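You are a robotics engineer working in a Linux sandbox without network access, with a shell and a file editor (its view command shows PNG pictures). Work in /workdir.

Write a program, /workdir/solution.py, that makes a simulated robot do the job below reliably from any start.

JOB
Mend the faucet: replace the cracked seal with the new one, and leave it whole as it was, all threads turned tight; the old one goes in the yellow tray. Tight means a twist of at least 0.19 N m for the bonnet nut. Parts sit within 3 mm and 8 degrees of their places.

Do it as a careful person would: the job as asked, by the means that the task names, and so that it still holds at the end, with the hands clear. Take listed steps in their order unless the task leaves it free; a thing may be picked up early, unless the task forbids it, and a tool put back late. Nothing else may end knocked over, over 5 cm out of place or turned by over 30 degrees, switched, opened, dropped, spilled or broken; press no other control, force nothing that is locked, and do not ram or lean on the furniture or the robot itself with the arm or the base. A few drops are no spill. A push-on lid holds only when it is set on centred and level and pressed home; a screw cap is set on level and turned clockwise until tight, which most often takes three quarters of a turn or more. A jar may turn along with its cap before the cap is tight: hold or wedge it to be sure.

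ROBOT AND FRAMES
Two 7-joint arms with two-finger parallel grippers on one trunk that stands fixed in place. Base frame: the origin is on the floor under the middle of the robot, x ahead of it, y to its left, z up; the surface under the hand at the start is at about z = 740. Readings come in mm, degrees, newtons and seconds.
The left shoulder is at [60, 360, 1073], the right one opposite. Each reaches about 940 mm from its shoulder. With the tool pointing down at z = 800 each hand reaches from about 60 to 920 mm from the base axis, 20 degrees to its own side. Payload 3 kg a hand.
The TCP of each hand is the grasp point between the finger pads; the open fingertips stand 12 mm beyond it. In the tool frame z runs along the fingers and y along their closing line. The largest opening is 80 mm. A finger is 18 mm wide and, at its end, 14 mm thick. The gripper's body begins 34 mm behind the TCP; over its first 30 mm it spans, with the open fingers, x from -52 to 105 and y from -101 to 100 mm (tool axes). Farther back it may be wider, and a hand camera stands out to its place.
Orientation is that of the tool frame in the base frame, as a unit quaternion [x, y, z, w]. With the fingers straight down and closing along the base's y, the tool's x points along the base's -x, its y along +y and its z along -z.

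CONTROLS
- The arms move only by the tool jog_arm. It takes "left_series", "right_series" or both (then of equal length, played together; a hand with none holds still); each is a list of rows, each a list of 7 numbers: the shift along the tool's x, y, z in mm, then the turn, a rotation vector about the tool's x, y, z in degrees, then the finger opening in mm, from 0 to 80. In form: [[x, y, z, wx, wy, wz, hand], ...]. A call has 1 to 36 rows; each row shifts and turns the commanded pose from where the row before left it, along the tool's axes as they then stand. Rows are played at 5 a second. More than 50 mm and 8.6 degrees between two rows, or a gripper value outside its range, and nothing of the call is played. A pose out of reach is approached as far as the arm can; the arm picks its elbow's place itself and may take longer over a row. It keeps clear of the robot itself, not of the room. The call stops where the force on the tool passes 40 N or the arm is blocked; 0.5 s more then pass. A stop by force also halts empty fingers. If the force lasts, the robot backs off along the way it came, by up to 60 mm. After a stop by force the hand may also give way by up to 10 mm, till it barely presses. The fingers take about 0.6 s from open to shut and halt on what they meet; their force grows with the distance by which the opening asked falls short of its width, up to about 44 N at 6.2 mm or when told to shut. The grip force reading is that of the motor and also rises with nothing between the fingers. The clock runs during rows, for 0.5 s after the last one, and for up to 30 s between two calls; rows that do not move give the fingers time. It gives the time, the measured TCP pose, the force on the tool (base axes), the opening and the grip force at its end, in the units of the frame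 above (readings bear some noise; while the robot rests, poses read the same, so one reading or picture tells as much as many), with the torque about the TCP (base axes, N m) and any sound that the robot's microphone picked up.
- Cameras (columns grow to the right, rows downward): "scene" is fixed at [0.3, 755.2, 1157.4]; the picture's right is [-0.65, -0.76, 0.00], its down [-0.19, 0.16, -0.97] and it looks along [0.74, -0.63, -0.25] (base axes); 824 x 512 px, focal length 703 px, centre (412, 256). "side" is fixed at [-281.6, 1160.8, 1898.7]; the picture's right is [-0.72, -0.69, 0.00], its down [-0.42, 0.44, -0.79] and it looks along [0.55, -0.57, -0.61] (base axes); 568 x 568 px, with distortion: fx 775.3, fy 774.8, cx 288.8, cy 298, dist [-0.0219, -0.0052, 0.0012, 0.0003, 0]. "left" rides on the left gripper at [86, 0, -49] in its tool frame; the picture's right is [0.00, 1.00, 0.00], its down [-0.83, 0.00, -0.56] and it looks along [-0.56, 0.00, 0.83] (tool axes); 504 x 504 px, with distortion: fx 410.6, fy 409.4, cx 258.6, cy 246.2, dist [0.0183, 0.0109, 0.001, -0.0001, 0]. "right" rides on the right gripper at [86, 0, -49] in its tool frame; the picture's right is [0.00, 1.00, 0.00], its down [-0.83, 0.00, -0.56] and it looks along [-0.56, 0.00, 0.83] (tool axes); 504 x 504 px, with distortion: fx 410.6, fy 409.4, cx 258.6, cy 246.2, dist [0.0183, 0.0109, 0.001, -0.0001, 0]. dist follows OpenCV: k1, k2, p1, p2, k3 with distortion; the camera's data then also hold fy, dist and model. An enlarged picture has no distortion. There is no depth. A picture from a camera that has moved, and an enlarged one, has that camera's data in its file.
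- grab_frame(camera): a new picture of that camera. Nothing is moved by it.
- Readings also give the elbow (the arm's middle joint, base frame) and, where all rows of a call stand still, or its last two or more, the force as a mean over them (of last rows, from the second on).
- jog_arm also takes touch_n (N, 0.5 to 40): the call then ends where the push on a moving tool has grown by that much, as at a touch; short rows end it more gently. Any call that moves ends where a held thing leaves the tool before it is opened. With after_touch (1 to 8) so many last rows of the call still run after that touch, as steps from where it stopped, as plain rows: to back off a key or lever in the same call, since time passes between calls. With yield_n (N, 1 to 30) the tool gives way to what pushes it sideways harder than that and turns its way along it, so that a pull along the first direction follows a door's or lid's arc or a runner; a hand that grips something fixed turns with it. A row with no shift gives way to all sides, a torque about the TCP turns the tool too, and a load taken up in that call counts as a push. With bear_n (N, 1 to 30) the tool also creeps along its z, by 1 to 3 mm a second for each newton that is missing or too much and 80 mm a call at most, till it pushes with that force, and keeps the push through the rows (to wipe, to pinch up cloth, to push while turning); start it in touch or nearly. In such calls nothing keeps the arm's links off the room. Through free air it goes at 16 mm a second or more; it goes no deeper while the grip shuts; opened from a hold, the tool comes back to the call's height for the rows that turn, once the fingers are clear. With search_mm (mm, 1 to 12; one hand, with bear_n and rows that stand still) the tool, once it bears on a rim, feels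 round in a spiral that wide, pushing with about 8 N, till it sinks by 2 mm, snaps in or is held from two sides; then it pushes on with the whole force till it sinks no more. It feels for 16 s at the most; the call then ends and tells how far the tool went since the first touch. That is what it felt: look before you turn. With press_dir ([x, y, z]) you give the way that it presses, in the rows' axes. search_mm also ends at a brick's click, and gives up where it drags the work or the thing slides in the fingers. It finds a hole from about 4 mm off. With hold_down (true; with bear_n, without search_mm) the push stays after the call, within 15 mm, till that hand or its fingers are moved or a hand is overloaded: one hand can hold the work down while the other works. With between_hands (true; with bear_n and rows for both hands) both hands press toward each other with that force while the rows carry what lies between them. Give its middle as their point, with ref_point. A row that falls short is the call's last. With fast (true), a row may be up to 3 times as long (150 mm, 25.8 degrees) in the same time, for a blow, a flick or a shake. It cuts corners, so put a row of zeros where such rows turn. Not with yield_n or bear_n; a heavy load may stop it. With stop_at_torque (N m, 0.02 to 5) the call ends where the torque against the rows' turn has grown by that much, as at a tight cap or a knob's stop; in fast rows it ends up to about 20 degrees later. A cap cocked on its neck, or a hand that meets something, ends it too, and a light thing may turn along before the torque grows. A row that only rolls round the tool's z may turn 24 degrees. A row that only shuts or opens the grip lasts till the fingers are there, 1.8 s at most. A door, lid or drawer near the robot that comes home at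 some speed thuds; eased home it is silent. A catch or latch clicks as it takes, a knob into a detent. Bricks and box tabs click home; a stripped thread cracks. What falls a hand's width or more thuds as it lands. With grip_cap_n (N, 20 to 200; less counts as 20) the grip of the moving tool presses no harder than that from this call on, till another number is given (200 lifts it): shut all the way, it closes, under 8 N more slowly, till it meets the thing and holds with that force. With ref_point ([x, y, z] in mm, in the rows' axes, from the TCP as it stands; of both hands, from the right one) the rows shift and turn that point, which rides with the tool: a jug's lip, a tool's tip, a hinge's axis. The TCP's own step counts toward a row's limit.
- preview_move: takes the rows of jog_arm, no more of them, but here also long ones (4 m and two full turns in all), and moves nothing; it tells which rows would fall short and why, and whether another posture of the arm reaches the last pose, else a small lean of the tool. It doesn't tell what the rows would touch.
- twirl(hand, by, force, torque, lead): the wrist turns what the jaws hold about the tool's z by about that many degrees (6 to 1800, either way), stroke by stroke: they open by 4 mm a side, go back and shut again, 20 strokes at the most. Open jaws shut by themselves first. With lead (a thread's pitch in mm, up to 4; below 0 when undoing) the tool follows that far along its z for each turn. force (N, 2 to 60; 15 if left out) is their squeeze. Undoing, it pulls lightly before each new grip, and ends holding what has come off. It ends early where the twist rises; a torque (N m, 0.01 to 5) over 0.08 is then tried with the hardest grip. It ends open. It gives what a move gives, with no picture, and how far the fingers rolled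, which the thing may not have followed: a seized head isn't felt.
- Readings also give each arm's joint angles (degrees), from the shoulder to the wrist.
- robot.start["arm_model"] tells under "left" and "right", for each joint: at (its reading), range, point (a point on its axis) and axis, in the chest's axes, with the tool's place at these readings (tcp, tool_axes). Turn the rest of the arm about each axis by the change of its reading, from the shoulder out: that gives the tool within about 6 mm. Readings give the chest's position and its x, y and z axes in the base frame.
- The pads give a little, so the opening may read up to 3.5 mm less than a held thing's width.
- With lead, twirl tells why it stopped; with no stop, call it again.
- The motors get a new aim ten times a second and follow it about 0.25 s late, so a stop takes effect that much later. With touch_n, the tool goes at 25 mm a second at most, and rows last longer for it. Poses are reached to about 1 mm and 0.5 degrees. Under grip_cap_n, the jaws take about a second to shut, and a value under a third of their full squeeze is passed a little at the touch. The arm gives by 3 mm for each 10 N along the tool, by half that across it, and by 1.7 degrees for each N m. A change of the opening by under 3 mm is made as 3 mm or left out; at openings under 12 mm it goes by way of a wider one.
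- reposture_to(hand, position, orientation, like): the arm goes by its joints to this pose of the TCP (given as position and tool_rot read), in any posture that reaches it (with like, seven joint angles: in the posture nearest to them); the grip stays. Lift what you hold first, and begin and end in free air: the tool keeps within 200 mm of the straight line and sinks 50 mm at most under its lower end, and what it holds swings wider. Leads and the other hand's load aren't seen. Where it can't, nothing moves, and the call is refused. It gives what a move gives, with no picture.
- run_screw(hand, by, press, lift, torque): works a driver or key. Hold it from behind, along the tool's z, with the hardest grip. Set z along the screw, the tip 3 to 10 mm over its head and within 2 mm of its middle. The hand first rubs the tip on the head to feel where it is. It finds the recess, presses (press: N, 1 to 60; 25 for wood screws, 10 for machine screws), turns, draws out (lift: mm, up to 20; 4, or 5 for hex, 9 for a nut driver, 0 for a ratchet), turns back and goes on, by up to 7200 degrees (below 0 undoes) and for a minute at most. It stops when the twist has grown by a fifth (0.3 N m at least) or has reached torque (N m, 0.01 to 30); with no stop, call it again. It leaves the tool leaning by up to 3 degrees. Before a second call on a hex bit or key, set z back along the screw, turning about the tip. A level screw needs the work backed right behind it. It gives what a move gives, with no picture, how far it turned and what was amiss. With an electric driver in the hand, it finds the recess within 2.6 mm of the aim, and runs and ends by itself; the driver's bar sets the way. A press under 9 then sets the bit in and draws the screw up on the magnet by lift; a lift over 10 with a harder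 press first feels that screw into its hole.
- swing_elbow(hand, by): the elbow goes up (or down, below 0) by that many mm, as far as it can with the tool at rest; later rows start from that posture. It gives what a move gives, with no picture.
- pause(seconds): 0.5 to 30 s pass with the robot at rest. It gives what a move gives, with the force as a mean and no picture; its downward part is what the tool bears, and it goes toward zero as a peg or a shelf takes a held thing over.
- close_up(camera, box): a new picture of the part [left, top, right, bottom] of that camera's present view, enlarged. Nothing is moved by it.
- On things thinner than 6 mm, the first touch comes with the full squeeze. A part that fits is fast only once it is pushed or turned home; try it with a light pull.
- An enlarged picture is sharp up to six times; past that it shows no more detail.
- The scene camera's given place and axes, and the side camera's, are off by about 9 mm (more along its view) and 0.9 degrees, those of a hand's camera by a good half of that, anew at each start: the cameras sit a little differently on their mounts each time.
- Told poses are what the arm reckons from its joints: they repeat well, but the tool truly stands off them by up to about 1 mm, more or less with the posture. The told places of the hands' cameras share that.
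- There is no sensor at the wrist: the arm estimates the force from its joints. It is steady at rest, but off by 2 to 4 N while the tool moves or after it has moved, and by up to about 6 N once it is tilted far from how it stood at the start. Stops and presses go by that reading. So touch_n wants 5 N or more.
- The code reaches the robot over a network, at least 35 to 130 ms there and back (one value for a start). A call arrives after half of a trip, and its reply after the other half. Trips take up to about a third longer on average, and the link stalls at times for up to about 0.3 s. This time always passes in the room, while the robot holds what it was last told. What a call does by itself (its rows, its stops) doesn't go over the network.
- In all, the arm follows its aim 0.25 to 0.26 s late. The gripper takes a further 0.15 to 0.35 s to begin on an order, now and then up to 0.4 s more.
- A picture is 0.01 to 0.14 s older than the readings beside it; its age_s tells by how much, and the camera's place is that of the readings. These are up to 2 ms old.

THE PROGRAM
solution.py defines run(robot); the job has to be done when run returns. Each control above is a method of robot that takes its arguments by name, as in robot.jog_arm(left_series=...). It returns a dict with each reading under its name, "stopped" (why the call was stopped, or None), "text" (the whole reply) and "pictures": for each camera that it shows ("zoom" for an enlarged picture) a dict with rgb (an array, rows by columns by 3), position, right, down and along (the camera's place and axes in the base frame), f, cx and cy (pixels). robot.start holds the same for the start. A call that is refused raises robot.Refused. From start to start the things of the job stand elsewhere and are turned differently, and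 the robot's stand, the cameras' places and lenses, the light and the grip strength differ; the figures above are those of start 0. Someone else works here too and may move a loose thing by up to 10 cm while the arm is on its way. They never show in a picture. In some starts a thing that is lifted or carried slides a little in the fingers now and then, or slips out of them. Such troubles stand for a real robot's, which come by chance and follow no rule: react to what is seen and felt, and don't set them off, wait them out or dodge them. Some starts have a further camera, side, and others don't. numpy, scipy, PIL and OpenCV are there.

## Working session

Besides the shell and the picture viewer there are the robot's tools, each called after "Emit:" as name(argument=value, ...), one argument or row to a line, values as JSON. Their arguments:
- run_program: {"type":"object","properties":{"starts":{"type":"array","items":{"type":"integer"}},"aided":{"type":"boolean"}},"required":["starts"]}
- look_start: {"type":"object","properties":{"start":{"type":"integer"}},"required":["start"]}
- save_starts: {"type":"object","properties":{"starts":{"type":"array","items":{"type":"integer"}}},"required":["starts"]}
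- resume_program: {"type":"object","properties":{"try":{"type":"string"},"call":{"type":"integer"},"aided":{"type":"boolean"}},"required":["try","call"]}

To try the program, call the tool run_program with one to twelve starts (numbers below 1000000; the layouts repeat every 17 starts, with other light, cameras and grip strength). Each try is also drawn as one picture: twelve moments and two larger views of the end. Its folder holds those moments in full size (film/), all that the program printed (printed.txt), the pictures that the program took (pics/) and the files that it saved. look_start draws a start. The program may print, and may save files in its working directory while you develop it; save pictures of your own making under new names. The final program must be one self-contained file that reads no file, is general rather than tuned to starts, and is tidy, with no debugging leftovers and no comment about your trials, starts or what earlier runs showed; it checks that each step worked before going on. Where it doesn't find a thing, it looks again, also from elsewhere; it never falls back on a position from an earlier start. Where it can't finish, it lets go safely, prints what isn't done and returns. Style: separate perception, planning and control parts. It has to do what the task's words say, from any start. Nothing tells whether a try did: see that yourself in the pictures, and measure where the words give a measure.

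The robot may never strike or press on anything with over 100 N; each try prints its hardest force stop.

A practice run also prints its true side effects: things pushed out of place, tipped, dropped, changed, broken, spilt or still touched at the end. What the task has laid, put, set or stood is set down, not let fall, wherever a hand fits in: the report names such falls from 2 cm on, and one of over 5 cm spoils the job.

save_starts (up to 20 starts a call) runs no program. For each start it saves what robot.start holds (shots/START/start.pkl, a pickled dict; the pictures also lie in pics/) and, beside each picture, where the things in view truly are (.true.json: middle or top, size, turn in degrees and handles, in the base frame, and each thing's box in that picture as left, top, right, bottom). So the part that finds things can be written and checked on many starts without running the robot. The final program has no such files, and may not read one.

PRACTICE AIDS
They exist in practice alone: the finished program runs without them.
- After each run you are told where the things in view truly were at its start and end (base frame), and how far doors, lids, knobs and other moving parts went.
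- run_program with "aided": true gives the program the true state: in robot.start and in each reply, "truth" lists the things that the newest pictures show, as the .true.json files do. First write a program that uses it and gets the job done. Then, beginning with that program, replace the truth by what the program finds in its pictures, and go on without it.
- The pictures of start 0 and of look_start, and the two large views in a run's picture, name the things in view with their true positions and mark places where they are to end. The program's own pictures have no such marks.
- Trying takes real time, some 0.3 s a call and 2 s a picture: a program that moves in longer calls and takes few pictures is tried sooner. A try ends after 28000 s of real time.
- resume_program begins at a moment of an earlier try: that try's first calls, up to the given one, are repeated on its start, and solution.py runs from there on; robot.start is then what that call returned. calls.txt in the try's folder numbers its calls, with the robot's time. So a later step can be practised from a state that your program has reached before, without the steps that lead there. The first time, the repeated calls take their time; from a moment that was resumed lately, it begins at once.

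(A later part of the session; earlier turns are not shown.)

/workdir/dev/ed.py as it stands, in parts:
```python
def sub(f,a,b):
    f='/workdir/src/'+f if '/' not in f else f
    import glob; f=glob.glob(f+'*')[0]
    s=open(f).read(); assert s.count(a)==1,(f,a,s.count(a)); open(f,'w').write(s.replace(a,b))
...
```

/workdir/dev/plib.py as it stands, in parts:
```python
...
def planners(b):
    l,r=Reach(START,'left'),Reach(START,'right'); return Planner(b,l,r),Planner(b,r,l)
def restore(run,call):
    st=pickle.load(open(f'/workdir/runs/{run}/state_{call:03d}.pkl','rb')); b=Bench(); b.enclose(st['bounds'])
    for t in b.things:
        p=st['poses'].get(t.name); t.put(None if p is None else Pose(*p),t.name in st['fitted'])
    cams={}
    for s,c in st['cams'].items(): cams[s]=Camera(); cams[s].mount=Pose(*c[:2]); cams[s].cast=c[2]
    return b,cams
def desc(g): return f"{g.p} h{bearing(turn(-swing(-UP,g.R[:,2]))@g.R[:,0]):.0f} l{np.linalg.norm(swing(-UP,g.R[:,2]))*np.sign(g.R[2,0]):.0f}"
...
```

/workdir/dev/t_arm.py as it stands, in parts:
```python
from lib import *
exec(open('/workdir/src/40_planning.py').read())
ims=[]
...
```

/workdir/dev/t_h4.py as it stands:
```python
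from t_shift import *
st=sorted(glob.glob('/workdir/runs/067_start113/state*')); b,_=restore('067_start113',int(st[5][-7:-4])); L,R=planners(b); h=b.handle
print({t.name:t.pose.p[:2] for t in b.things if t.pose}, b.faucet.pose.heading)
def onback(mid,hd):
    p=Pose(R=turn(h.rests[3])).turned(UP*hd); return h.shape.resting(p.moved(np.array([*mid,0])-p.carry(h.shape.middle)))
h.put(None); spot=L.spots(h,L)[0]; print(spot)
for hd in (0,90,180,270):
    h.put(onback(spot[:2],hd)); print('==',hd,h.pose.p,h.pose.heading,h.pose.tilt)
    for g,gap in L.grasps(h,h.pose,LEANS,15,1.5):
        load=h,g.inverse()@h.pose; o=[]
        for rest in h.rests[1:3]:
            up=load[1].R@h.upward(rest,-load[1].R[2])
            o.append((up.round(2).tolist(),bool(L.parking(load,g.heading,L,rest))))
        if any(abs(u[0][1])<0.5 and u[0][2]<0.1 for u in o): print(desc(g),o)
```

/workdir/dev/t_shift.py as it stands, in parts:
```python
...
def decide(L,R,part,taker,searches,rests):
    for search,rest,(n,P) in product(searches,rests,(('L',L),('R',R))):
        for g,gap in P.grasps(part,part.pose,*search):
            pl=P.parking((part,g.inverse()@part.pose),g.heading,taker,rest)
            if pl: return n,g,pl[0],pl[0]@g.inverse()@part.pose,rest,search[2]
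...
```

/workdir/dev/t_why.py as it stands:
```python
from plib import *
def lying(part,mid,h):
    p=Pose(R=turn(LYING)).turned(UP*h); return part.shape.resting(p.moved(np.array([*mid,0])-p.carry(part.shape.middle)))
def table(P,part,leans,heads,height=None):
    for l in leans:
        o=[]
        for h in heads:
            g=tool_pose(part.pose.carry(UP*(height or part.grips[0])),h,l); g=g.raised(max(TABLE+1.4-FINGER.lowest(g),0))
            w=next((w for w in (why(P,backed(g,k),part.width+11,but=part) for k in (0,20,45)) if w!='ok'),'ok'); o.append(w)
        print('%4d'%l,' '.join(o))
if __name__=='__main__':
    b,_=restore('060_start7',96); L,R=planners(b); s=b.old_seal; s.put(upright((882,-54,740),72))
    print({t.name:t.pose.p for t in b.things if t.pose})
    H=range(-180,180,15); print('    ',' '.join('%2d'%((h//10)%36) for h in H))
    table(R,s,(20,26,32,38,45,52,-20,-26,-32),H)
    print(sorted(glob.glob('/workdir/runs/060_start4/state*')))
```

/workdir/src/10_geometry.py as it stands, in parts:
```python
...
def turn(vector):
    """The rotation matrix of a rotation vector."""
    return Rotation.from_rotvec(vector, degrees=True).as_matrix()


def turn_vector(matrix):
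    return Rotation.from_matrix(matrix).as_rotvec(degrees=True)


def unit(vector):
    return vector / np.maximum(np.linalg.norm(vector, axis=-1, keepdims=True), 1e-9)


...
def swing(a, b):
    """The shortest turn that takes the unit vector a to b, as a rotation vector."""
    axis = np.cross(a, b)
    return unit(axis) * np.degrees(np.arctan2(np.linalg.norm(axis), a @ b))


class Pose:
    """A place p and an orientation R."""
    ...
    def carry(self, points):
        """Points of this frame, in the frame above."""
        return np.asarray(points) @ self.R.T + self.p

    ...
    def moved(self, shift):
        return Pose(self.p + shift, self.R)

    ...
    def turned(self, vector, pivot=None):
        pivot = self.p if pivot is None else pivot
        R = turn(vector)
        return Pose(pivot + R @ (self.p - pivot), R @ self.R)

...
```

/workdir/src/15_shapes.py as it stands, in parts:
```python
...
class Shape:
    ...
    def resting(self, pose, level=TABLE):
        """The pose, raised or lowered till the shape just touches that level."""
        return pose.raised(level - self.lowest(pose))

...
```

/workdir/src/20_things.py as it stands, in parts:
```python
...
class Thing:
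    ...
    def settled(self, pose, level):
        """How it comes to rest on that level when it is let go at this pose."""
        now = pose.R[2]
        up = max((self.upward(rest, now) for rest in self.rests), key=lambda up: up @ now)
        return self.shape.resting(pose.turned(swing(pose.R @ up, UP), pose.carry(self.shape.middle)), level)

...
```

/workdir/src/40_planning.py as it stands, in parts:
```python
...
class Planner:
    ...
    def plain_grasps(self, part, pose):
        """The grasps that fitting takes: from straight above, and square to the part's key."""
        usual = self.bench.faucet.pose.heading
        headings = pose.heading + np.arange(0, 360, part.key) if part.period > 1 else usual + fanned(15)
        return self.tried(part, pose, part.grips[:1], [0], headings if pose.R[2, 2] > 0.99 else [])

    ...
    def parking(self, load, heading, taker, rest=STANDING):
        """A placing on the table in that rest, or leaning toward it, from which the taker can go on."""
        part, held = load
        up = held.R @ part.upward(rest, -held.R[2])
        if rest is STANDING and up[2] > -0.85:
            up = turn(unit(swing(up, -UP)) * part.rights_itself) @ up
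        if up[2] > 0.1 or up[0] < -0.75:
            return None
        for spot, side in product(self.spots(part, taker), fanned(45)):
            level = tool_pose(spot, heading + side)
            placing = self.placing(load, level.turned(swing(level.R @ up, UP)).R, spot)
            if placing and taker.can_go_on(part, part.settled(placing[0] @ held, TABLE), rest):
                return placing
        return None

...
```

```bash
cd /workdir; cat src/30_perception.py; cat dev/wrap.py
```

```text
# ---------------------------------------------------------------- perception

# Each colour's range of greenness and of warmth, as log ratios counted from the table's own.
COLOURS = {
    "table": ((-0.045, 0.2), (-0.2, 0.25)),
    "grey": ((-0.25, -0.05), (-0.17, 0.33)),
    "navy": ((-0.25, 0.0), (-0.7, -0.13)),
    "blue": ((-0.3, 0.4), (-4.0, -0.55)),
    "red": ((-3.0, -0.35), (0.4, 4.0)),
    "brown": ((-0.25, 0.03), (0.3, 1.1)),
    "brass": ((0.06, 2.0), (0.5, 4.0)),
}
SHADES = {**{name: name for name in COLOURS}, "chrome": "grey"}
NUMBERS = {name: list(COLOURS).index(shade) for name, shade in SHADES.items()}


class Camera:
    """A hand's camera: how it sits off its told place, and the tint in which it shows the table."""

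    def __init__(self):
        self.mount, self.cast = Pose(), None

    def balance(self, tints):
        """Takes the cast out of a picture's tints; the first picture has to show mostly table."""
        if self.cast is None:
            pixels = tints.reshape(-1, 2)
            self.cast = np.median(pixels[pixels[:, 0] > np.percentile(pixels[:, 0], 30)], axis=0)
        return tints - self.cast


class View:
    """One picture freed of distortion, its camera's pose, and the fingers that stand in it."""

    def __init__(self, picture, camera, fingers=()):
        self.focus = np.array([picture["f"], picture.get("fy", picture["f"])])
        self.centre = np.array([picture["cx"], picture["cy"]])
        axes = np.transpose([picture["right"], picture["down"], picture["along"]])
        self.told = Pose(picture["position"], Rotation.from_matrix(axes).as_matrix())
        self.camera, self.fingers = self.told @ camera.mount, list(fingers)
        lens = np.eye(3)
        lens[[0, 1], [0, 1]], lens[:2, 2] = self.focus, self.centre
        rgb = cv2.undistort(np.float32(picture["rgb"]), lens, np.array(picture.get("dist", [0.0] * 5)))
        self.size = np.array(rgb.shape[1::-1])
        self.image = cv2.GaussianBlur(np.log(rgb + 30), (0, 0), 0.8)
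        red, green, blue = cv2.split(np.log(cv2.GaussianBlur(rgb, (0, 0), 1.5) + 4))
        self.tints = camera.balance(np.dstack([green - (red + blue) / 2, red - blue]))
        hidden = [self.cover(pose.carry(solid.corners)) for shape, pose in self.fingers for solid in shape.solids]
        self.colours = {name: self.likeness(*ranges) * ~np.any(hidden, axis=0) for name, ranges in COLOURS.items()}

    def likeness(self, greenness, warmth):
        """For each pixel, from 1 (well within these ranges) to -1."""
        low, high = np.transpose([greenness, warmth])
        within = np.minimum(self.tints - low, high - self.tints) / (0.02, 0.08)
        return np.float32(within.min(2).clip(-1, 1))

    def project(self, points):
        """The pixels of points, and how many pixels a millimetre spans there."""
        local = self.camera.local(points)
        depth = np.maximum(local[..., 2], 1e-3)
        return local[..., :2] / depth[..., None] * self.focus + self.centre, self.focus[0] / depth

    def holds(self, pixels):
        return ((pixels > 5) & (pixels < self.size - 6)).all(-1)

    def cover(self, corners):
        """The pixels that a convex solid with these corners covers, and a few more round them."""
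        ahead = self.camera.local(corners)[:, 2] - 15
        front, back = corners[ahead > 0], corners[ahead <= 0]
        share = ahead[ahead > 0, None] / (ahead[ahead > 0, None] - ahead[ahead <= 0])
        cuts = front[:, None] + share[..., None] * (back - front[:, None])
        mask = np.zeros(self.size[::-1], np.uint8)
        if len(front):
            hull = cv2.convexHull(np.int32(self.project(np.vstack([front, *cuts]))[0]))
            cv2.polylines(cv2.fillConvexPoly(mask, hull, 1), [hull], True, 1, 9)
        return mask > 0

    def nearest(self, things, rays):
        """How far each ray runs till it meets a finger or one of the placed shapes."""
        runs = [shape.hit(pose, self.camera.p, rays)[0] for shape, pose in [*self.fingers, *things]]
        return np.min([np.full(len(rays), np.inf), *runs], axis=0)


def sample(image, pixels):
    pixels = np.float32(pixels)
    return cv2.remap(image, pixels[..., 0], pixels[..., 1], cv2.INTER_LINEAR, borderMode=cv2.BORDER_REPLICATE)


class Outline:
    """A shape's visible edges in a view, each point paired with the sharp edge nearest to it."""

    def __init__(self, view, shape, pose, others, reach):
        points, directions = shape.edges(pose, view.camera.p)
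        sight = pose.carry(points) - view.camera.p
        pixels, scale = view.project(pose.carry(points))
        seen = view.holds(pixels)
        seen[seen] = (view.nearest([(shape, pose), *others], unit(sight[seen]))
                      > np.linalg.norm(sight[seen], axis=1) - 0.5)
        self.view, self.points = view, points[seen]
        pixels, scale = pixels[seen], scale[seen]
        along = unit(view.project(pose.carry(self.points + directions[seen]))[0] - pixels)
        self.normals = along[:, ::-1] * (1, -1)
        self.targets, self.weights = pixels, np.zeros(len(pixels))
        if len(pixels):
            spread = np.maximum(reach * scale, 1.5)
            offsets, self.weights = self.search(pixels, along, spread)
            self.targets = pixels + self.normals * offsets[:, None]
        self.grain = np.maximum(0.15 * scale, 0.5)

    def search(self, pixels, along, spread):
        """Looks across the edges; a shadow's soft border is told from a thing's by its width."""
        half = int(min(2.5 * spread.max(), 50)) + 6
        steps = np.arange(-half, half + 1)
        across = pixels[:, None] + self.normals[:, None] * steps[:, None]
        profiles = np.mean([sample(self.view.image, across + along[:, None] * k) for k in (-2, 0, 2)], axis=0)
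        slopes = np.gradient(profiles, axis=1)
        soft = cv2.GaussianBlur(slopes, (17, 1), 4.0)
        tint = slopes - slopes.mean(2, keepdims=True)
        strength = np.linalg.norm(slopes - soft + 1.5 * tint, axis=2) * ((slopes * (slopes - soft)).sum(2) > 0)
        before, here, after = strength[:, :-2], strength[:, 1:-1], strength[:, 2:]
        merit = (here / (here + 0.04) * np.exp(-(steps[1:-1] / spread[:, None]) ** 2 / 2)
                 * (here >= before) * (here > after) * self.view.holds(across[:, 1:-1]))
        best = np.arange(len(pixels)), merit.argmax(1)
        before, here, after = before[best], here[best], after[best]
        finer = (after - before) / (2 * np.maximum(2 * here - before - after, 1e-6))
        return steps[1:-1][best[1]] + finer.clip(-1, 1), (merit[best] > 0) * here ** 2 / (here ** 2 + 0.025 ** 2)

    def misses(self, pose):
        pixels = self.view.project(pose.carry(self.points))[0]
        return ((pixels - self.targets) * self.normals).sum(1) / self.grain


def fit_outline(views, shape, pose, slack, others=(), reaches=(3.0, 2.0, 1.2, 0.8, 0.5), axes=np.eye(3)):
    """Draws a pose onto the edges in the views; slack is how far it may shift and turn along the axes.
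    Returns the pose and the share of its edges that the pictures bear out."""
    def posed(by):
        shift, twist = (by * slack).reshape(2, 3) @ axes.T
        return pose.turned(twist, pose.carry(shape.middle)).moved(shift)

    def misses(by):
        place = posed(by)
        return np.concatenate([outline.misses(place) for outline in outlines])

    change, ones = np.zeros(6), np.eye(6)
    for reach in reaches:
        outlines = [Outline(view, shape, posed(change), others, reach) for view in views]
        trust = np.concatenate([outline.weights for outline in outlines])
        for _ in range(3):
            miss = misses(change)
            slopes = np.transpose([(misses(change + step) - miss) / 1e-3 for step in ones * 1e-3])
            weighted = slopes.T * 0.1 * trust / (1 + (miss / (3 * reach)) ** 2) ** 2
            change = change - np.linalg.solve(weighted @ slopes + ones, weighted @ miss + change)
    return posed(change), trust @ np.exp(-(misses(change) / 2.5) ** 2) / max(len(trust), 30)


def best(fits):
    return max(fits, key=lambda fit: fit[1])


class Evidence:
    """A view's colours, less what the things already known account for."""

    def __init__(self, view, known):
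        self.view, self.known = view, known
        maps = {name: image.copy() for name, image in view.colours.items()}
        for shape, pose in known:
            for solid in shape.solids:
                covered = view.cover(pose.carry(solid.corners))
                names = [SHADES[solid.colour]] if solid.colour else ["grey", "navy", "brown"]
                for name in names + ["navy"] * (solid.colour == "chrome"):
                    np.maximum(maps["table"], view.colours[name], out=maps["table"], where=covered)
                    np.minimum(maps[name], 0, out=maps[name], where=covered)
        self.maps = np.pad([maps[name] for name in COLOURS], ((0, 0), (1, 1), (1, 1)))

    def at(self, points, colours):
        """How well each point shows the colour of that number; 0 outside the picture."""
        pixels = (self.view.project(points)[0] + 1.5).clip(0, self.view.size + 1).astype(int)
        return self.maps[colours, pixels[..., 1], pixels[..., 0]]

    def merit(self, shape, pose, shifts):
        """For each shift of the pose: does the shape show its colours, with the table's round it?"""
        eye, middle = self.view.camera.p, pose.carry(shape.middle)
        pixel, scale = self.view.project(middle)
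        if scale > 20 or (np.abs(pixel - self.view.centre) > self.view.size / 2 + scale * shape.radius).any():
            return np.zeros(len(shifts))
        side = np.linspace(-1.25, 1.25, 36) * shape.radius
        sheet = np.stack([*np.meshgrid(side, side), np.zeros((36, 36))], -1).reshape(-1, 3)
        rays = unit(Pose(middle, turn(swing(UP, unit(eye - middle)))).carry(sheet) - eye)
        runs, solids, normals = shape.hit(pose, eye, rays)
        inside = np.isfinite(runs)
        around = (cv2.dilate(np.uint8(inside.reshape(36, 36)), np.ones((5, 5))).ravel() > 0) & ~inside
        runs[~inside] = np.linalg.norm(middle - eye)
        colours = np.array([solid.colour or "" for solid in shape.solids])[solids]
        mirrored = rays[:, 2] - 2 * (rays * normals).sum(1) * normals[:, 2]
        inside &= (colours != "") & ((colours != "chrome") | (mirrored > 0.15))
        weights = 0.7 * inside / max(inside.sum(), 1) + 0.3 * around / max(around.sum(), 1)
        used = np.flatnonzero(weights)
        used = used[self.view.nearest(self.known, rays[used]) > runs[used] - 8]
        numbers = [NUMBERS[colours[i] if inside[i] else "table"] for i in used]
        points = eye + rays[used] * runs[used, None]
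        return self.at(points + shifts[:, None], np.array(numbers, int)) @ weights[used]


def square(half, count):
    """A level grid of shifts."""
    side = np.linspace(-half, half, count)
    return np.array([(x, y, 0) for x in side for y in side])


def level_grid(bounds, z):
    xs, ys = (np.arange(low, high, 5.0) for low, high in zip(*bounds))
    return np.stack(np.meshgrid(xs, ys, z, indexing="ij"), -1)[:, :, 0]


def table_bounds(views):
    """The lowest and the highest x and y of the table top, as far as the views show it."""
    grid = level_grid([(0, -1200), (1500, 1200)], TABLE)
    shown = np.max([Evidence(view, []).at(grid, NUMBERS["table"]) for view in views], axis=0) > 0.5
    _, patches = cv2.connectedComponents(cv2.morphologyEx(np.uint8(shown), cv2.MORPH_OPEN, np.ones((9, 9))))
    top = grid[patches == np.bincount(patches.ravel())[1:].argmax() + 1, :2]
    return np.percentile(top, (0.3, 99.7), axis=0)


def likely_places(evidence, thing, bounds, count):
    """The places within the bounds where the most of the thing's colour is unaccounted for."""
    grid, size = level_grid(bounds, TABLE + min(thing.shape.middle[2], 40)), min(thing.shape.radius, 150)
    shown = np.max([item.at(grid, NUMBERS[thing.colour]) for item in evidence], axis=0).clip(0)
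    shown = cv2.GaussianBlur(shown, (0, 0), size / 15, borderType=cv2.BORDER_CONSTANT)
    places = []
    while len(places) < count and shown.max() > 0.05:
        places.append(grid.reshape(-1, 3)[shown.argmax()])
        shown[np.linalg.norm(grid - places[-1], axis=2) < 1.2 * size] = 0
    return places


def match_colours(evidence, shape, guesses, span, turn_span):
    """Slides and turns the guesses to where the colours agree best; gives (pose, merit), best first."""
    def slid(pose, shifts):
        merit = sum(item.merit(shape, pose, shifts) for item in evidence)
        return pose.moved(shifts[merit.argmax()]), merit.max()

    fits = sorted((slid(guess, square(span, 15)) for guess in guesses), key=lambda fit: -fit[1])[:5]
    for share in (0.5, 0.25, 0.12):
        fits = [best(slid(pose.turned(UP * angle, pose.carry(shape.middle)), square(span * share / 2, 7))
                     for angle in {-share * turn_span, 0.0, share * turn_span}) for pose, _ in fits]
    return sorted(fits, key=lambda fit: -fit[1])[:3]


def fit_thing(views, thing, guesses, slack, known):
    """The best fit of a thing from any of the guesses, turned about its axis as its marks show."""
    reaches = np.array([4.0, 2.5, 1.5, 0.9, 0.5]) * max(thing.shape.radius / 80, 1)
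    pose, support = best(fit_outline(views, thing.shape, guess, slack, known, reaches) for guess in guesses)
    spins = [fit_outline(views, thing.shape, spun, slack, known, reaches[2:]) for spun in thing.spun(pose)]
    return best([(pose, support + 0.005), *spins])


def colour_merit(evidence, thing, pose):
    return max(item.merit(thing.shape, pose, np.zeros((1, 3)))[0] for item in evidence)


def fit_resting(evidence, thing, guesses):
    """Fits a thing that rests near one of the guesses, and scores it by its edges and its colours.
    Several views may also show that a part lies propped on something."""
    views, known = [item.view for item in evidence], evidence[0].known
    slack = (5, 5, 0.5, 0.3, 0.3, 10) if abs(guesses[0].R[2, 2]) > 0.999 else (5, 5, 1.5, 5, 5, 10)
    pose, support = fit_thing(views, thing, guesses, slack, known)
    if len(views) > 1 and isinstance(thing, Part):
        propped, more = fit_outline(views, thing.shape, pose, (5, 5, 4, 12, 12, 12), known, (6, 4, 2, 1, 0.5))
        if more > support + 0.12 and thing.shape.lowest(propped) > TABLE - 2:
            pose, support = propped, more
    return pose, support * colour_merit(evidence, thing, pose)


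def identify(views, thing, known, bounds, level=TABLE):
    """Where within the bounds the thing most likely rests, and its score there."""
    evidence = [Evidence(view, known) for view in views]
    places, matches = likely_places(evidence, thing, bounds, 3), []
    for rest in thing.rests:
        guesses = [pose for place in places for pose in thing.postures(rest, place, level)]
        matches += match_colours(evidence, thing.shape, guesses, min(0.8 * thing.shape.radius, 120), 20)
    least = 0.6 * max([merit for _, merit in matches], default=0)
    return best([(None, 0.0), *(fit_resting(evidence, thing, thing.both_ways(pose))
                                for pose, merit in matches if merit > least)])


def track(view, thing, known):
    """The pose and score of a thing that should rest about where it was seen or put."""
    evidence = [Evidence(view, known)]
    nearby, _ = match_colours(evidence, thing.shape, [thing.pose], 14, 8)[0]
    return fit_resting(evidence, thing, [thing.pose, nearby])


def fit_stacked(views, part, guesses, known, slack=(0.5, 0.5, 3, 2, 2, 6)):
    """The pose and score of a part on the faucet; its score is nil where the colours speak against it."""
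    pose, support = fit_thing(views, part, guesses, slack, known)
    return pose, support * (colour_merit([Evidence(view, known) for view in views], part, pose) > -0.05)


def fit_held(view, part, pose, known):
    """The pose and score of a part that should be in the fingers, but may have slid down in them. One picture
    tells little of its distance: only a hard part's clear shift toward the camera or away is believed."""
    def fit(play):
        return best(fit_outline([view], part.shape, pose.raised(height), (3, play, 3, 3, 3, 5), known, axes=axes)
                    for height in (0, -4, -9))

    axes = turn(UP * view.camera.heading)
    slid = fit(0.1)
    free = slid if part.squeeze else fit(3)
    return free if abs((free[0].p - pose.p) @ axes[:, 1]) > 2.5 and free[1] > slid[1] + 0.1 else slid


def calibrate(views, shape, pose, slack):
    """From one camera's views of an upright shape from several sides: the camera's true mount, the
    shape's pose (slack is how far it may shift), and how well the pictures bear them out."""
    def posed(by):
        mount = Pose(by[:3] * (4, 4, 6), turn(by[3:6] * 0.45))
        return mount, pose.turned(UP * by[6] * slack / 3).moved((*by[7:] * slack, 0))

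    def misses(by):
        mount, place = posed(by)
        return np.concatenate([by, *(weight * ((told @ mount).carry(points) - place.carry(anchors)).ravel()
                                     for told, points, weight in sightings)])

    anchors = np.array([(-40, -40, 20), (40, -40, 170), (40, 40, 20), (-40, 40, 170)])
    change = np.zeros(9)
    for _ in range(2):
        mount, place = posed(change)
        sightings = []
        for view in views:
            view.camera = view.told @ mount
            guesses = place, match_colours([Evidence(view, [])], shape, [place], 20, 0)[0][0]
            own, support = best(fit_outline([view], shape, guess, (8, 8, 8, 0.3, 0.3, 1), (), (7, 5, 3, 2, 1.2, 0.7))
                                for guess in guesses)
            weight = 1400 * support ** 3 / np.linalg.norm(own.p - view.camera.p)
            sightings.append((view.told, view.camera.local(own.carry(anchors)), weight))
        change = least_squares(misses, change, loss="soft_l1").x
    mount, place = posed(change)
    for view in views:
        view.camera = view.told @ mount
    return mount, place, fit_outline(views, shape, place, np.zeros(6), (), [0.7])[1]


# ======================= dev wrapper (not part of the solution) =======================
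import json, time, traceback, pickle, base64
np.set_printoptions(precision=1, suppress=True, linewidth=220)
TR={}; NAMES={'cracked seal':'cracked seal','new seal':'new seal','cartridge':'faucet cartridge','nut':'bonnet nut','sleeve':'trim sleeve','handle':'faucet handle','tray':'yellow tray','leaflet':'faucet leaflet','ring':'pressure ring'}
STATE=None; HOOK={}; ARMLOG=[]
class Spy:
    def __init__(s,robot):
        s.r=robot; s.start=robot.start; s.Refused=robot.Refused; s.n=0; s.log=[]; s.last=robot.start; s.fresh=set(); s.elbow=0
        for t in robot.start.get('truth',[]): TR[t['name']]=t
    def __getattr__(s,name):
        f=getattr(s.r,name)
        def g(**kw):
            res=f(**kw); s.n+=1; was=s.last
            if 'left_position' in res: s.last=res; s.elbow=min(s.elbow,res['right_elbow'][1]); ARMLOG.append({'call':s.n,**{k:list(res[k]) for k in res if k.endswith(('_position','_tool_rot','_elbow','joint angles')) and k[0] in 'lr'}})
            if 'heard' in res.get('text',''): print('  ',s.n,[l[-60:] for l in res['text'].split('\n') if 'heard' in l][0])
            if name=='twirl': print('  ',s.n,'twirl',round(kw['by']),'dz %.1f'%(res['left_position'][2]-was['left_position'][2]),res['stopped'],'gap',res['left_finger_gap'],'%.0fs'%(res['time_s']-was['time_s']))
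            elif res.get('stopped') and ('as much as was asked' not in res['stopped']): print('   STOPPED',s.n,res['stopped'][:(70 if 'left the' in res['stopped'] else 200)])
            for t in res.get('truth',[]): TR[t['name']]=t
            if res.get('pictures') and name=='grab_frame':
                c=kw['camera']; s.fresh={t['name'] for t in res.get('truth',[])}
                s.log.append(dict(call=s.n,tag=TAG[-1],p=list(s.last[c+'_position']),R=Rotation.from_quat(s.last[c+'_tool_rot']).as_matrix().tolist(),gap=s.last[c+'_finger_gap'],truth=res.get('truth',[])))
                json.dump(s.log,open('log.json','w'),default=float)
            return res
        return g
TAG=['']
def v3(v): return '('+' '.join('%.1f'%x for x in v)+')'
def err(thing,pose):
    t=TR.get(NAMES.get(thing.name))
    if pose is None: return 'none'
    o=f'{v3(pose.p)} h{pose.heading:.0f} t{pose.tilt:.1f}'
    if t and t['name'] in S.fresh and 'centre' in t:
        o+=f" E{v3(pose.carry(thing.shape.middle)-t['centre'])}"
        if abs(pose.tilt-t['tilt'])>2: o+=f" tilt{t['tilt']}"
    return o
def logged(name,short):
    f=globals()[name]
    def g(view,thing,*a):
        t0=time.process_time(); pose,score=f(view,thing,*a)
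        x=''
        if name=='fit_held': x=f' mv{v3(pose.p-a[0].p)}'
        if name=='fit_stacked': o=JOB.bench.seat(thing).inverse()@pose; x=f' off{v3(o.p)}'
        dt=time.process_time()-t0
        print(f'  {S.n} {short} {thing.name} s{score:.2f} {err(thing,pose)}{x}'+(f' {dt:.0f}s' if dt>3 else ''))
        return pose,score
    globals()[name]=g
for n in (('identify','id'),('track','trk'),('fit_stacked','stk'),('fit_held','held')): logged(*n)
_cal=calibrate
def calibrate(views,*a):
    m,p,s=_cal(views,*a); print(f'  {S.n} cal n{len(views)} {v3(m.p)} {v3(turn_vector(m.R))} F{v3(p.p)} {p.heading:.1f} s{s:.2f}'); return m,p,s
_persist=Job.persist
def PR(p): return None if p is None else (p.p,p.R)
def UNP(p): return None if p is None else Pose(*p)
def persist(self,step,*parts):
    global JOB; JOB=self
    k=len(TAG)-1; TAG.append(step.__name__+' '+' '.join(getattr(p,'name',None) or p.side for p in parts)); b=self.bench
    if STATE and k<STATE['step']: return
    if STATE and k==STATE['step']:
        b.enclose(STATE['bounds'])
        for t in b.things: t.put(UNP(STATE['poses'].get(t.name)),t.name in STATE['fitted'])
        b.cartridge.shape=CARTRIDGE if STATE['bare'] else RINGED_CARTRIDGE
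        for a in self.arms: c=STATE['cams'][a.side]; a.camera.mount=Pose(*c[:2]); a.camera.cast=c[2]; a.gap=STATE['gaps'][a.side]; a.aim=UNP(STATE['aims'][a.side])
        self.busy=getattr(self,STATE['busy'])
    print(f"STEP {TAG[-1]} c{S.n} t{S.last['time_s']:.0f} cpu{time.process_time():.0f}")
    state=dict(poses={t.name:PR(t.pose) for t in b.things},fitted=[p.name for p in b.parts if p.fitted],bounds=b.bounds,cams={a.side:(a.camera.mount.p,a.camera.mount.R,a.camera.cast) for a in self.arms},busy=self.busy.side,step=k,gaps={a.side:a.gap for a in self.arms},aims={a.side:PR(a.aim) for a in self.arms},bare=b.cartridge.shape is CARTRIDGE,start={k:S.start[k] for k in ('arm_model','chest position','chest axes')})
    if k>5: pickle.dump(state,open(f'state_{S.n:03d}.pkl','wb'))
    if TAG[-1] in HOOK: HOOK[TAG[-1]](self)
    return _persist(self,step,*parts)
Job.persist=persist
_feel=Arm.feel
def feel(self,goal,force,step=3.0):
    a=self.pose; r=_feel(self,goal,force,step)
    print(f'  {S.n} feel {self.side[0]} {v3(a.p-goal.p)}>{v3(self.pose.p-goal.p)} h{self.reach.angles(goal)[0]:.0f} l{np.linalg.norm(swing(-UP,goal.R[:,2])):.0f} w{self.width:.1f}'+(' touch' if r else '')); return r
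Arm.feel=feel
_run=run
def run(robot):
    global S
    S=Spy(robot)
    if STATE: S.start={**STATE['start'],**robot.start}
    try: _run(S)
    except BaseException: traceback.print_exc(file=__import__('sys').stdout)
    json.dump(ARMLOG,open('arm.json','w'),default=float)
    print(f"END calls {S.n} t{S.last['time_s']:.0f} cpu{time.process_time():.0f} elbow{S.elbow}")
    print(' '*2500)
```

```bash
cd /workdir; cat dev/t_shift.py; cat dev/stress.py; cat dev/drops.py
```

```text
from t_why import *
def decide(L,R,part,taker,searches,rests):
    for search,rest,(n,P) in product(searches,rests,(('L',L),('R',R))):
        for g,gap in P.grasps(part,part.pose,*search):
            pl=P.parking((part,g.inverse()@part.pose),g.heading,taker,rest)
            if pl: return n,g,pl[0],pl[0]@g.inverse()@part.pose,rest,search[2]
def ready(L,R,part,v=True):
    t=time.time(); out=[]
    for i in range(5):
        if any(L.plain_grasps(part,part.pose)): out.append('ready'); break
        d=decide(L,R,part,L,(UPRIGHT,),(STANDING,)) or decide(L,R,part,L,SEARCHES,part.rests)
        if not d: out.append('STUCK'); break
        out.append(f"{d[0]} {desc(d[1])} > {desc(d[2])} c{d[5]}" if v else d[0]+str(part.rests.index(d[4]) if not isinstance(d[4],np.ndarray) else 'e')); part.put(part.settled(d[3],740))
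    return out,round(time.time()-t,1)
if __name__=='__main__':
    b,_=restore('060_start4',188); L,R=planners(b); print({t.name:t.pose.p[:2] for t in b.things if t.pose})
    c=b.cartridge
    for h in (-170,-84,6,96):
        c.put(lying(c,(560,220),h)); print(h,ready(L,R,c))
    c.put(lying(c,(560,220),96)); H=(96,-84); table(L,c,(0,20,-20),H)
    b,_=restore('060_start11',int(sorted(glob.glob('/workdir/runs/060_start11/state*'))[-4][-7:-4])); L,R=planners(b)
    for h in (5,95,185,275):
        b.nut.put(lying(b.nut,(587,305),h)); print(h,ready(L,R,b.nut))


# practice only: lets the load fall now and then, to exercise the recovery
import random
RNG=random.Random(); RATE=0.025; MAXDROPS=4; DROPS=[]
_play=Arm.play
def play(self,poses,**o):
    far=len(poses)>3 and (np.linalg.norm((poses[-1].p-self.aim.p)[:2])>20 or poses[-1].p[2]>self.aim.p[2]+10)
    if self.load and self.width>5 and far and len(DROPS)<MAXDROPS and RNG.random()<RATE*len(poses):
        k=RNG.randrange(1,min(len(poses),33)); goals=(poses+[poses[-1]]*3)[:k+3]
        o_=(goals[k+1]@self.load[1]).p-JOB.bench.faucet.pose.p
        if o_[2]<40 or np.linalg.norm(o_[:2])<8 and o_[2]<self.load[0].seat.p[2]+18 or DROPS.count(self.load[0].name)>1: return _play(self,poses,**o)
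        steps=[a.inverse()@b for a,b in zip([self.aim,*goals],goals)]
        rows=[[*s.p.tolist(),*turn_vector(s.R).tolist(),float(self.gap if i<k else min(self.width+8,80))] for i,s in enumerate(steps)]
        DROPS.append(self.load[0].name); print('INJECT',self.load[0].name,v3((goals[k+1]@self.load[1]).p-JOB.bench.faucet.pose.p),'call',S.n+1)
        self.read(self.robot.jog_arm(**{self.side+'_series':rows})); self.aim=self.pose
        _play(self,[self.aim]*3); self.gap=0; _play(self,[self.aim]*2); self.aim=self.pose
        return 'the held thing left the tool'
    return _play(self,poses,**o)
Arm.play=play
import glob,re,sys,numpy as np
lo=int(sys.argv[1]); n=0; runs=0
for d in sorted(glob.glob('/workdir/runs/0*')+glob.glob('/workdir/runs/1*')):
    if int(d.split('/')[-1][:3])<lo: continue
    try: L=open(d+'/printed.txt').read().split('\n')
    except: continue
    F=next((np.array(list(map(float,re.search(r'F\((.*?)\)',l).group(1).split()))) for l in L if ' cal n' in l),None)
    if F is None: continue
    runs+=1; step=''; ok=any('mended' in l for l in L); held=None
    for i,l in enumerate(L):
        if l.startswith('STEP'): step=' '.join(l.split()[1:-3])
        m=re.match(r'\s+\d+ held (.*?) s[\d.]+ \((.*?)\)',l)
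        if m: held=m.group(1),np.array(list(map(float,m.group(2).split())))-F
        if 'STOPPED' in l and 'left the tool' in l and held:
            res='?'
            for x in L[i+1:i+60]:
                m=re.match(r'\s+\d+ (id|stk) '+held[0]+r' s([\d.]+) \((.*?)\) h\S+ t(\S+)',x)
                if m and float(m.group(2))>(0.25 if m.group(1)=='id' else .45): res=(m.group(1),np.round(np.array(list(map(float,m.group(3).split())))-F).astype(int),m.group(4)); break
            print(d.split('/')[-1],step,'| from',np.round(held[1]).astype(int),re.search(r'row \d+',l).group(0),'->',*res,'OK' if ok else 'FAILED'); n+=1
print(n,'drops in',runs)
```

```bash
cd /workdir/dev; time python3 t_h4.py
```

```text
{'faucet': array([721.2, 119.6]), 'tray': array([840.4, -92.1]), 'leaflet': array([901.7, 491.2]), 'cracked seal': array([822.2, -86.6]), 'new seal': array([502.2, -31.7]), 'cartridge': array([630.5, -74.9]), 'nut': array([421.1, 284.4]), 'sleeve': array([600.4, 344.5]), 'handle': array([530.3, 129.2])} 90.11412324710544
[540. 165. 740.]
== 0 [502.2 165.  766.1] 5.060428876121064e-19 174.00000000000003
[502.2 165.  766.1] h90 l0 [([-0.99, -0.12, 0.01], False), ([0.99, -0.12, 0.01], False)]
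[502.2 165.  766.1] h90 l20 [([-0.94, -0.12, -0.33], False), ([0.93, -0.12, 0.35], False)]
[502.2 165.  766.1] h-90 l20 [([0.93, 0.12, 0.35], False), ([-0.94, 0.12, -0.33], False)]
[502.2 165.  766.1] h90 l35 [([-0.82, -0.12, -0.56], False), ([0.81, -0.12, 0.58], False)]
[502.2 165.  766.1] h90 l-20 [([-0.93, -0.12, 0.35], False), ([0.94, -0.12, -0.33], False)]
[502.2 165.  766.1] h90 l45 [([-0.71, -0.12, -0.69], False), ([0.69, -0.12, 0.71], False)]
[502.2 165.  766.1] h90 l-30 [([-0.85, -0.12, 0.51], False), ([0.87, -0.12, -0.49], False)]
[502.2 165.  766.1] h90 l52 [([-0.62, -0.12, -0.77], False), ([0.6, -0.12, 0.79], False)]
[502.2 165.  766.1] h90 l60 [([-0.51, -0.12, -0.85], True), ([0.49, -0.12, 0.87], False)]
== 90 [540.  127.2 766.1] 89.99999999999999 174.00000000000003
[540.  127.2 766.1] h180 l0 [([-0.99, -0.12, 0.01], False), ([0.99, -0.12, 0.01], False)]
[540.  127.2 766.1] h-0 l0 [([0.99, 0.12, 0.01], False), ([-0.99, 0.12, 0.01], False)]
[540.  127.2 766.1] h180 l20 [([-0.94, -0.12, -0.33], False), ([0.93, -0.12, 0.35], False)]
[540.  127.2 766.1] h180 l35 [([-0.82, -0.12, -0.56], False), ([0.81, -0.12, 0.58], False)]
[540.  127.2 766.1] h-0 l-20 [([0.94, 0.12, -0.33], False), ([-0.93, 0.12, 0.35], False)]
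[540.  127.2 766.1] h-0 l-30 [([0.87, 0.12, -0.49], False), ([-0.85, 0.12, 0.51], False)]
== 180 [577.8 165.  766.1] 180.0 174.00000000000003
[577.8 165.  766.1] h90 l0 [([0.99, 0.12, 0.01], False), ([-0.99, 0.12, 0.01], False)]
[577.8 165.  766.1] h90 l20 [([0.93, 0.12, 0.35], False), ([-0.94, 0.12, -0.33], False)]
[577.8 165.  766.1] h-90 l20 [([-0.94, -0.12, -0.33], False), ([0.93, -0.12, 0.35], False)]
[577.8 165.  766.1] h-90 l35 [([-0.82, -0.12, -0.56], False), ([0.81, -0.12, 0.58], False)]
[577.8 165.  766.1] h90 l-20 [([0.94, 0.12, -0.33], False), ([-0.93, 0.12, 0.35], False)]
[577.8 165.  766.1] h90 l-30 [([0.87, 0.12, -0.49], False), ([-0.85, 0.12, 0.51], False)]
== 270 [540.  202.8 766.1] -90.00000000000001 174.00000000000003
[540.  202.8 766.1] h-180 l0 [([0.99, 0.12, 0.01], False), ([-0.99, 0.12, 0.01], False)]
[540.  202.8 766.1] h-0 l0 [([-0.99, -0.12, 0.01], False), ([0.99, -0.12, 0.01], False)]
[540.  202.8 766.1] h-180 l20 [([0.93, 0.12, 0.35], False), ([-0.94, 0.12, -0.33], False)]
[540.  202.8 766.1] h-180 l35 [([0.81, 0.12, 0.58], False), ([-0.82, 0.12, -0.56], False)]
[540.  202.8 766.1] h-0 l-20 [([-0.93, -0.12, 0.35], False), ([0.94, -0.12, -0.33], False)]
[540.  202.8 766.1] h-180 l45 [([0.69, 0.12, 0.71], False), ([-0.71, 0.12, -0.69], False)]
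[540.  202.8 766.1] h-0 l-30 [([-0.85, -0.12, 0.51], False), ([0.87, -0.12, -0.49], False)]
[540.  202.8 766.1] h-180 l52 [([0.6, 0.12, 0.79], False), ([-0.62, 0.12, -0.77], False)]
real	0m7.480s
user	0m7.415s
sys	0m0.108s
```

```bash
cd /workdir/dev; cat ed.py; python3 - <<'EOF'
from ed import *
sub('40_planning','''        if rest is STANDING and up[2] > -0.85:
            up = turn(unit(swing(up, -UP)) * part.rights_itself) @ up
''','''        if up[2] > -0.85:
            up = turn(unit(swing(up, -UP)) * part.rights_itself * (1 if rest is STANDING else 0.5)) @ up
''')
EOF
cat > t_h5.py <<'EOF'
from t_shift import *
import sys
st=sorted(glob.glob('/workdir/runs/067_start113/state*')); b,_=restore('067_start113',int(st[5][-7:-4])); L,R=planners(b); h=b.handle
def rest(k,mid,hd):
    p=Pose(R=turn(h.rests[k])).turned(UP*hd); return h.shape.resting(p.moved(np.array([*mid,0])-p.carry(h.shape.middle)))
def ready2(part):
    t=time.time(); out=[]
    for i in range(6):
        if any(L.plain_grasps(part,part.pose)): out.append('ready'); break
        d=decide(L,R,part,L,(UPRIGHT,),(STANDING,)) or decide(L,R,part,L,SEARCHES,part.rests)
        if not d: out.append('STUCK'); break
        k=[i for i,r in enumerate(part.rests) if r is d[4]][0]
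        s=part.settled(d[3],740)
        out.append(f"{d[0]}{k} {desc(d[1]).split('] ')[1]} > {desc(d[2]).split('] ')[1]} off{np.linalg.norm(turn_vector(s.R@d[3].R.T)):.0f} drop{d[3].carry(part.shape.middle)[2]-s.carry(part.shape.middle)[2]:.0f}"); part.put(s)
    return out,round(time.time()-t,1)
for mid in ((540,165),(480,420),(620,-220)):
  for hd in (0,50,90,140,180,230,270,320):
    h.put(rest(3,mid,hd)); print(mid,hd,*ready2(h),flush=True)
EOF
time python3 t_h5.py
```

```text
def sub(f,a,b):
    f='/workdir/src/'+f if '/' not in f else f
    import glob; f=glob.glob(f+'*')[0]
    s=open(f).read(); assert s.count(a)==1,(f,a,s.count(a)); open(f,'w').write(s.replace(a,b))
def between(f,a,b,new):
    import glob; f=glob.glob('/workdir/src/'+f+'*')[0]
    s=open(f).read(); i=s.index(a); j=s.index(b,i) if b else len(s); open(f,'w').write(s[:i]+new+s[j:])
(540, 165) 0 ['L1 h90 l45 > h90 l-30 off16 drop2', 'R0 h-87 l0 > h-42 l58 off32 drop10', 'ready'] 1.2
(540, 165) 50 ['L1 h-40 l-20 > h-130 l55 off16 drop2', 'L0 h-129 l0 > h-129 l58 off32 drop10', 'ready'] 1.6
(540, 165) 90 ['L1 h-0 l-20 > h90 l55 off16 drop2', 'L0 h91 l0 > h91 l58 off32 drop10', 'ready'] 1.4
(540, 165) 140 ['L1 h50 l-20 > h-130 l55 off16 drop2', 'L0 h-129 l0 > h-129 l58 off32 drop10', 'ready'] 1.3
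(540, 165) 180 ['L1 h90 l-20 > h90 l55 off16 drop2', 'L0 h91 l0 > h91 l58 off32 drop10', 'ready'] 1.2
(540, 165) 230 ['R1 h140 l-20 > h-40 l55 off16 drop2', 'L0 h-39 l0 > h-129 l58 off32 drop10', 'ready'] 2.0
(540, 165) 270 ['R1 h-180 l-20 > h-45 l55 off16 drop2', 'L0 h-44 l0 > h91 l58 off32 drop10', 'ready'] 2.0
(540, 165) 320 ['L3 h-40 l0 > h-40 l0 off0 drop0', 'L3 h-40 l0 > h-40 l0 off0 drop0', 'L3 h-40 l0 > h-40 l0 off0 drop0', 'L3 h-40 l0 > h-40 l0 off0 drop0', 'L3 h-40 l0 > h-40 l0 off0 drop0', 'L3 h-40 l0 > h-40 l0 off0 drop0'] 21.8
(480, 420) 0 ['L2 h90 l-20 > h-135 l55 off16 drop2', 'L0 h-136 l0 > h134 l58 off32 drop10', 'ready'] 2.1
(480, 420) 50 ['L3 h50 l0 > h50 l0 off0 drop0', 'L1 h-40 l-20 > h-130 l55 off16 drop2', 'L0 h-129 l0 > h-129 l58 off32 drop10', 'ready'] 2.9
(480, 420) 90 ['L3 h-90 l35 > h-90 l19 off16 drop13', 'L1 h-0 l-20 > h90 l55 off16 drop2', 'L0 h91 l0 > h91 l58 off32 drop10', 'ready'] 2.5
(480, 420) 140 ['L3 h140 l0 > h140 l0 off0 drop0', 'L1 h50 l-20 > h-130 l55 off16 drop2', 'L0 h-129 l0 > h-129 l58 off32 drop10', 'ready'] 1.9
(480, 420) 180 ['L1 h90 l-20 > h90 l55 off16 drop2', 'L0 h91 l0 > h91 l58 off32 drop10', 'ready'] 1.0
(480, 420) 230 ['L1 h140 l-20 > h-130 l55 off16 drop2', 'L0 h-129 l0 > h-129 l58 off32 drop10', 'ready'] 0.8
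(480, 420) 270 ['L2 h-0 l-20 > h-135 l55 off16 drop2', 'L0 h-136 l0 > h134 l58 off32 drop10', 'ready'] 2.1
(480, 420) 320 ['L2 h50 l-20 > h-130 l55 off16 drop2', 'L0 h-131 l0 > h94 l58 off32 drop10', 'ready'] 1.6
(620, -220) 0 ['R1 h-90 l-20 > h-45 l55 off16 drop2', 'L0 h-44 l0 > h91 l58 off32 drop10', 'ready'] 1.7
(620, -220) 50 ['R1 h-40 l-20 > h-40 l55 off16 drop2', 'L0 h-39 l0 > h-129 l58 off32 drop10', 'ready'] 1.1
(620, -220) 90 ['R1 h-0 l-20 > h-45 l55 off16 drop2', 'L0 h-44 l0 > h91 l58 off32 drop10', 'ready'] 1.6
(620, -220) 140 ['R1 h-130 l45 > h-175 l-30 off16 drop2', 'L0 h8 l0 > h-127 l58 off32 drop10', 'ready'] 1.8
(620, -220) 180 ['L1 h90 l-20 > h90 l55 off16 drop2', 'L0 h91 l0 > h91 l58 off32 drop10', 'ready'] 0.9
(620, -220) 230 ['L1 h140 l-20 > h-130 l55 off16 drop2', 'L0 h-129 l0 > h-129 l58 off32 drop10', 'ready'] 0.5
(620, -220) 270 ['L3 h-0 l35 > h45 l19 off16 drop2', 'L3 h135 l20 > h135 l20 off0 drop0', 'L3 h135 l20 > h135 l20 off0 drop0', 'L3 h135 l20 > h135 l20 off0 drop0', 'L3 h135 l20 > h135 l20 off0 drop0', 'L3 h135 l20 > h135 l20 off0 drop0'] 19.7
(620, -220) 320 ['L1 h-130 l-20 > h-130 l55 off16 drop2', 'L0 h-129 l0 > h-129 l58 off32 drop10', 'ready'] 1.1
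real	1m16.704s
user	1m16.043s
sys	0m0.404s
```

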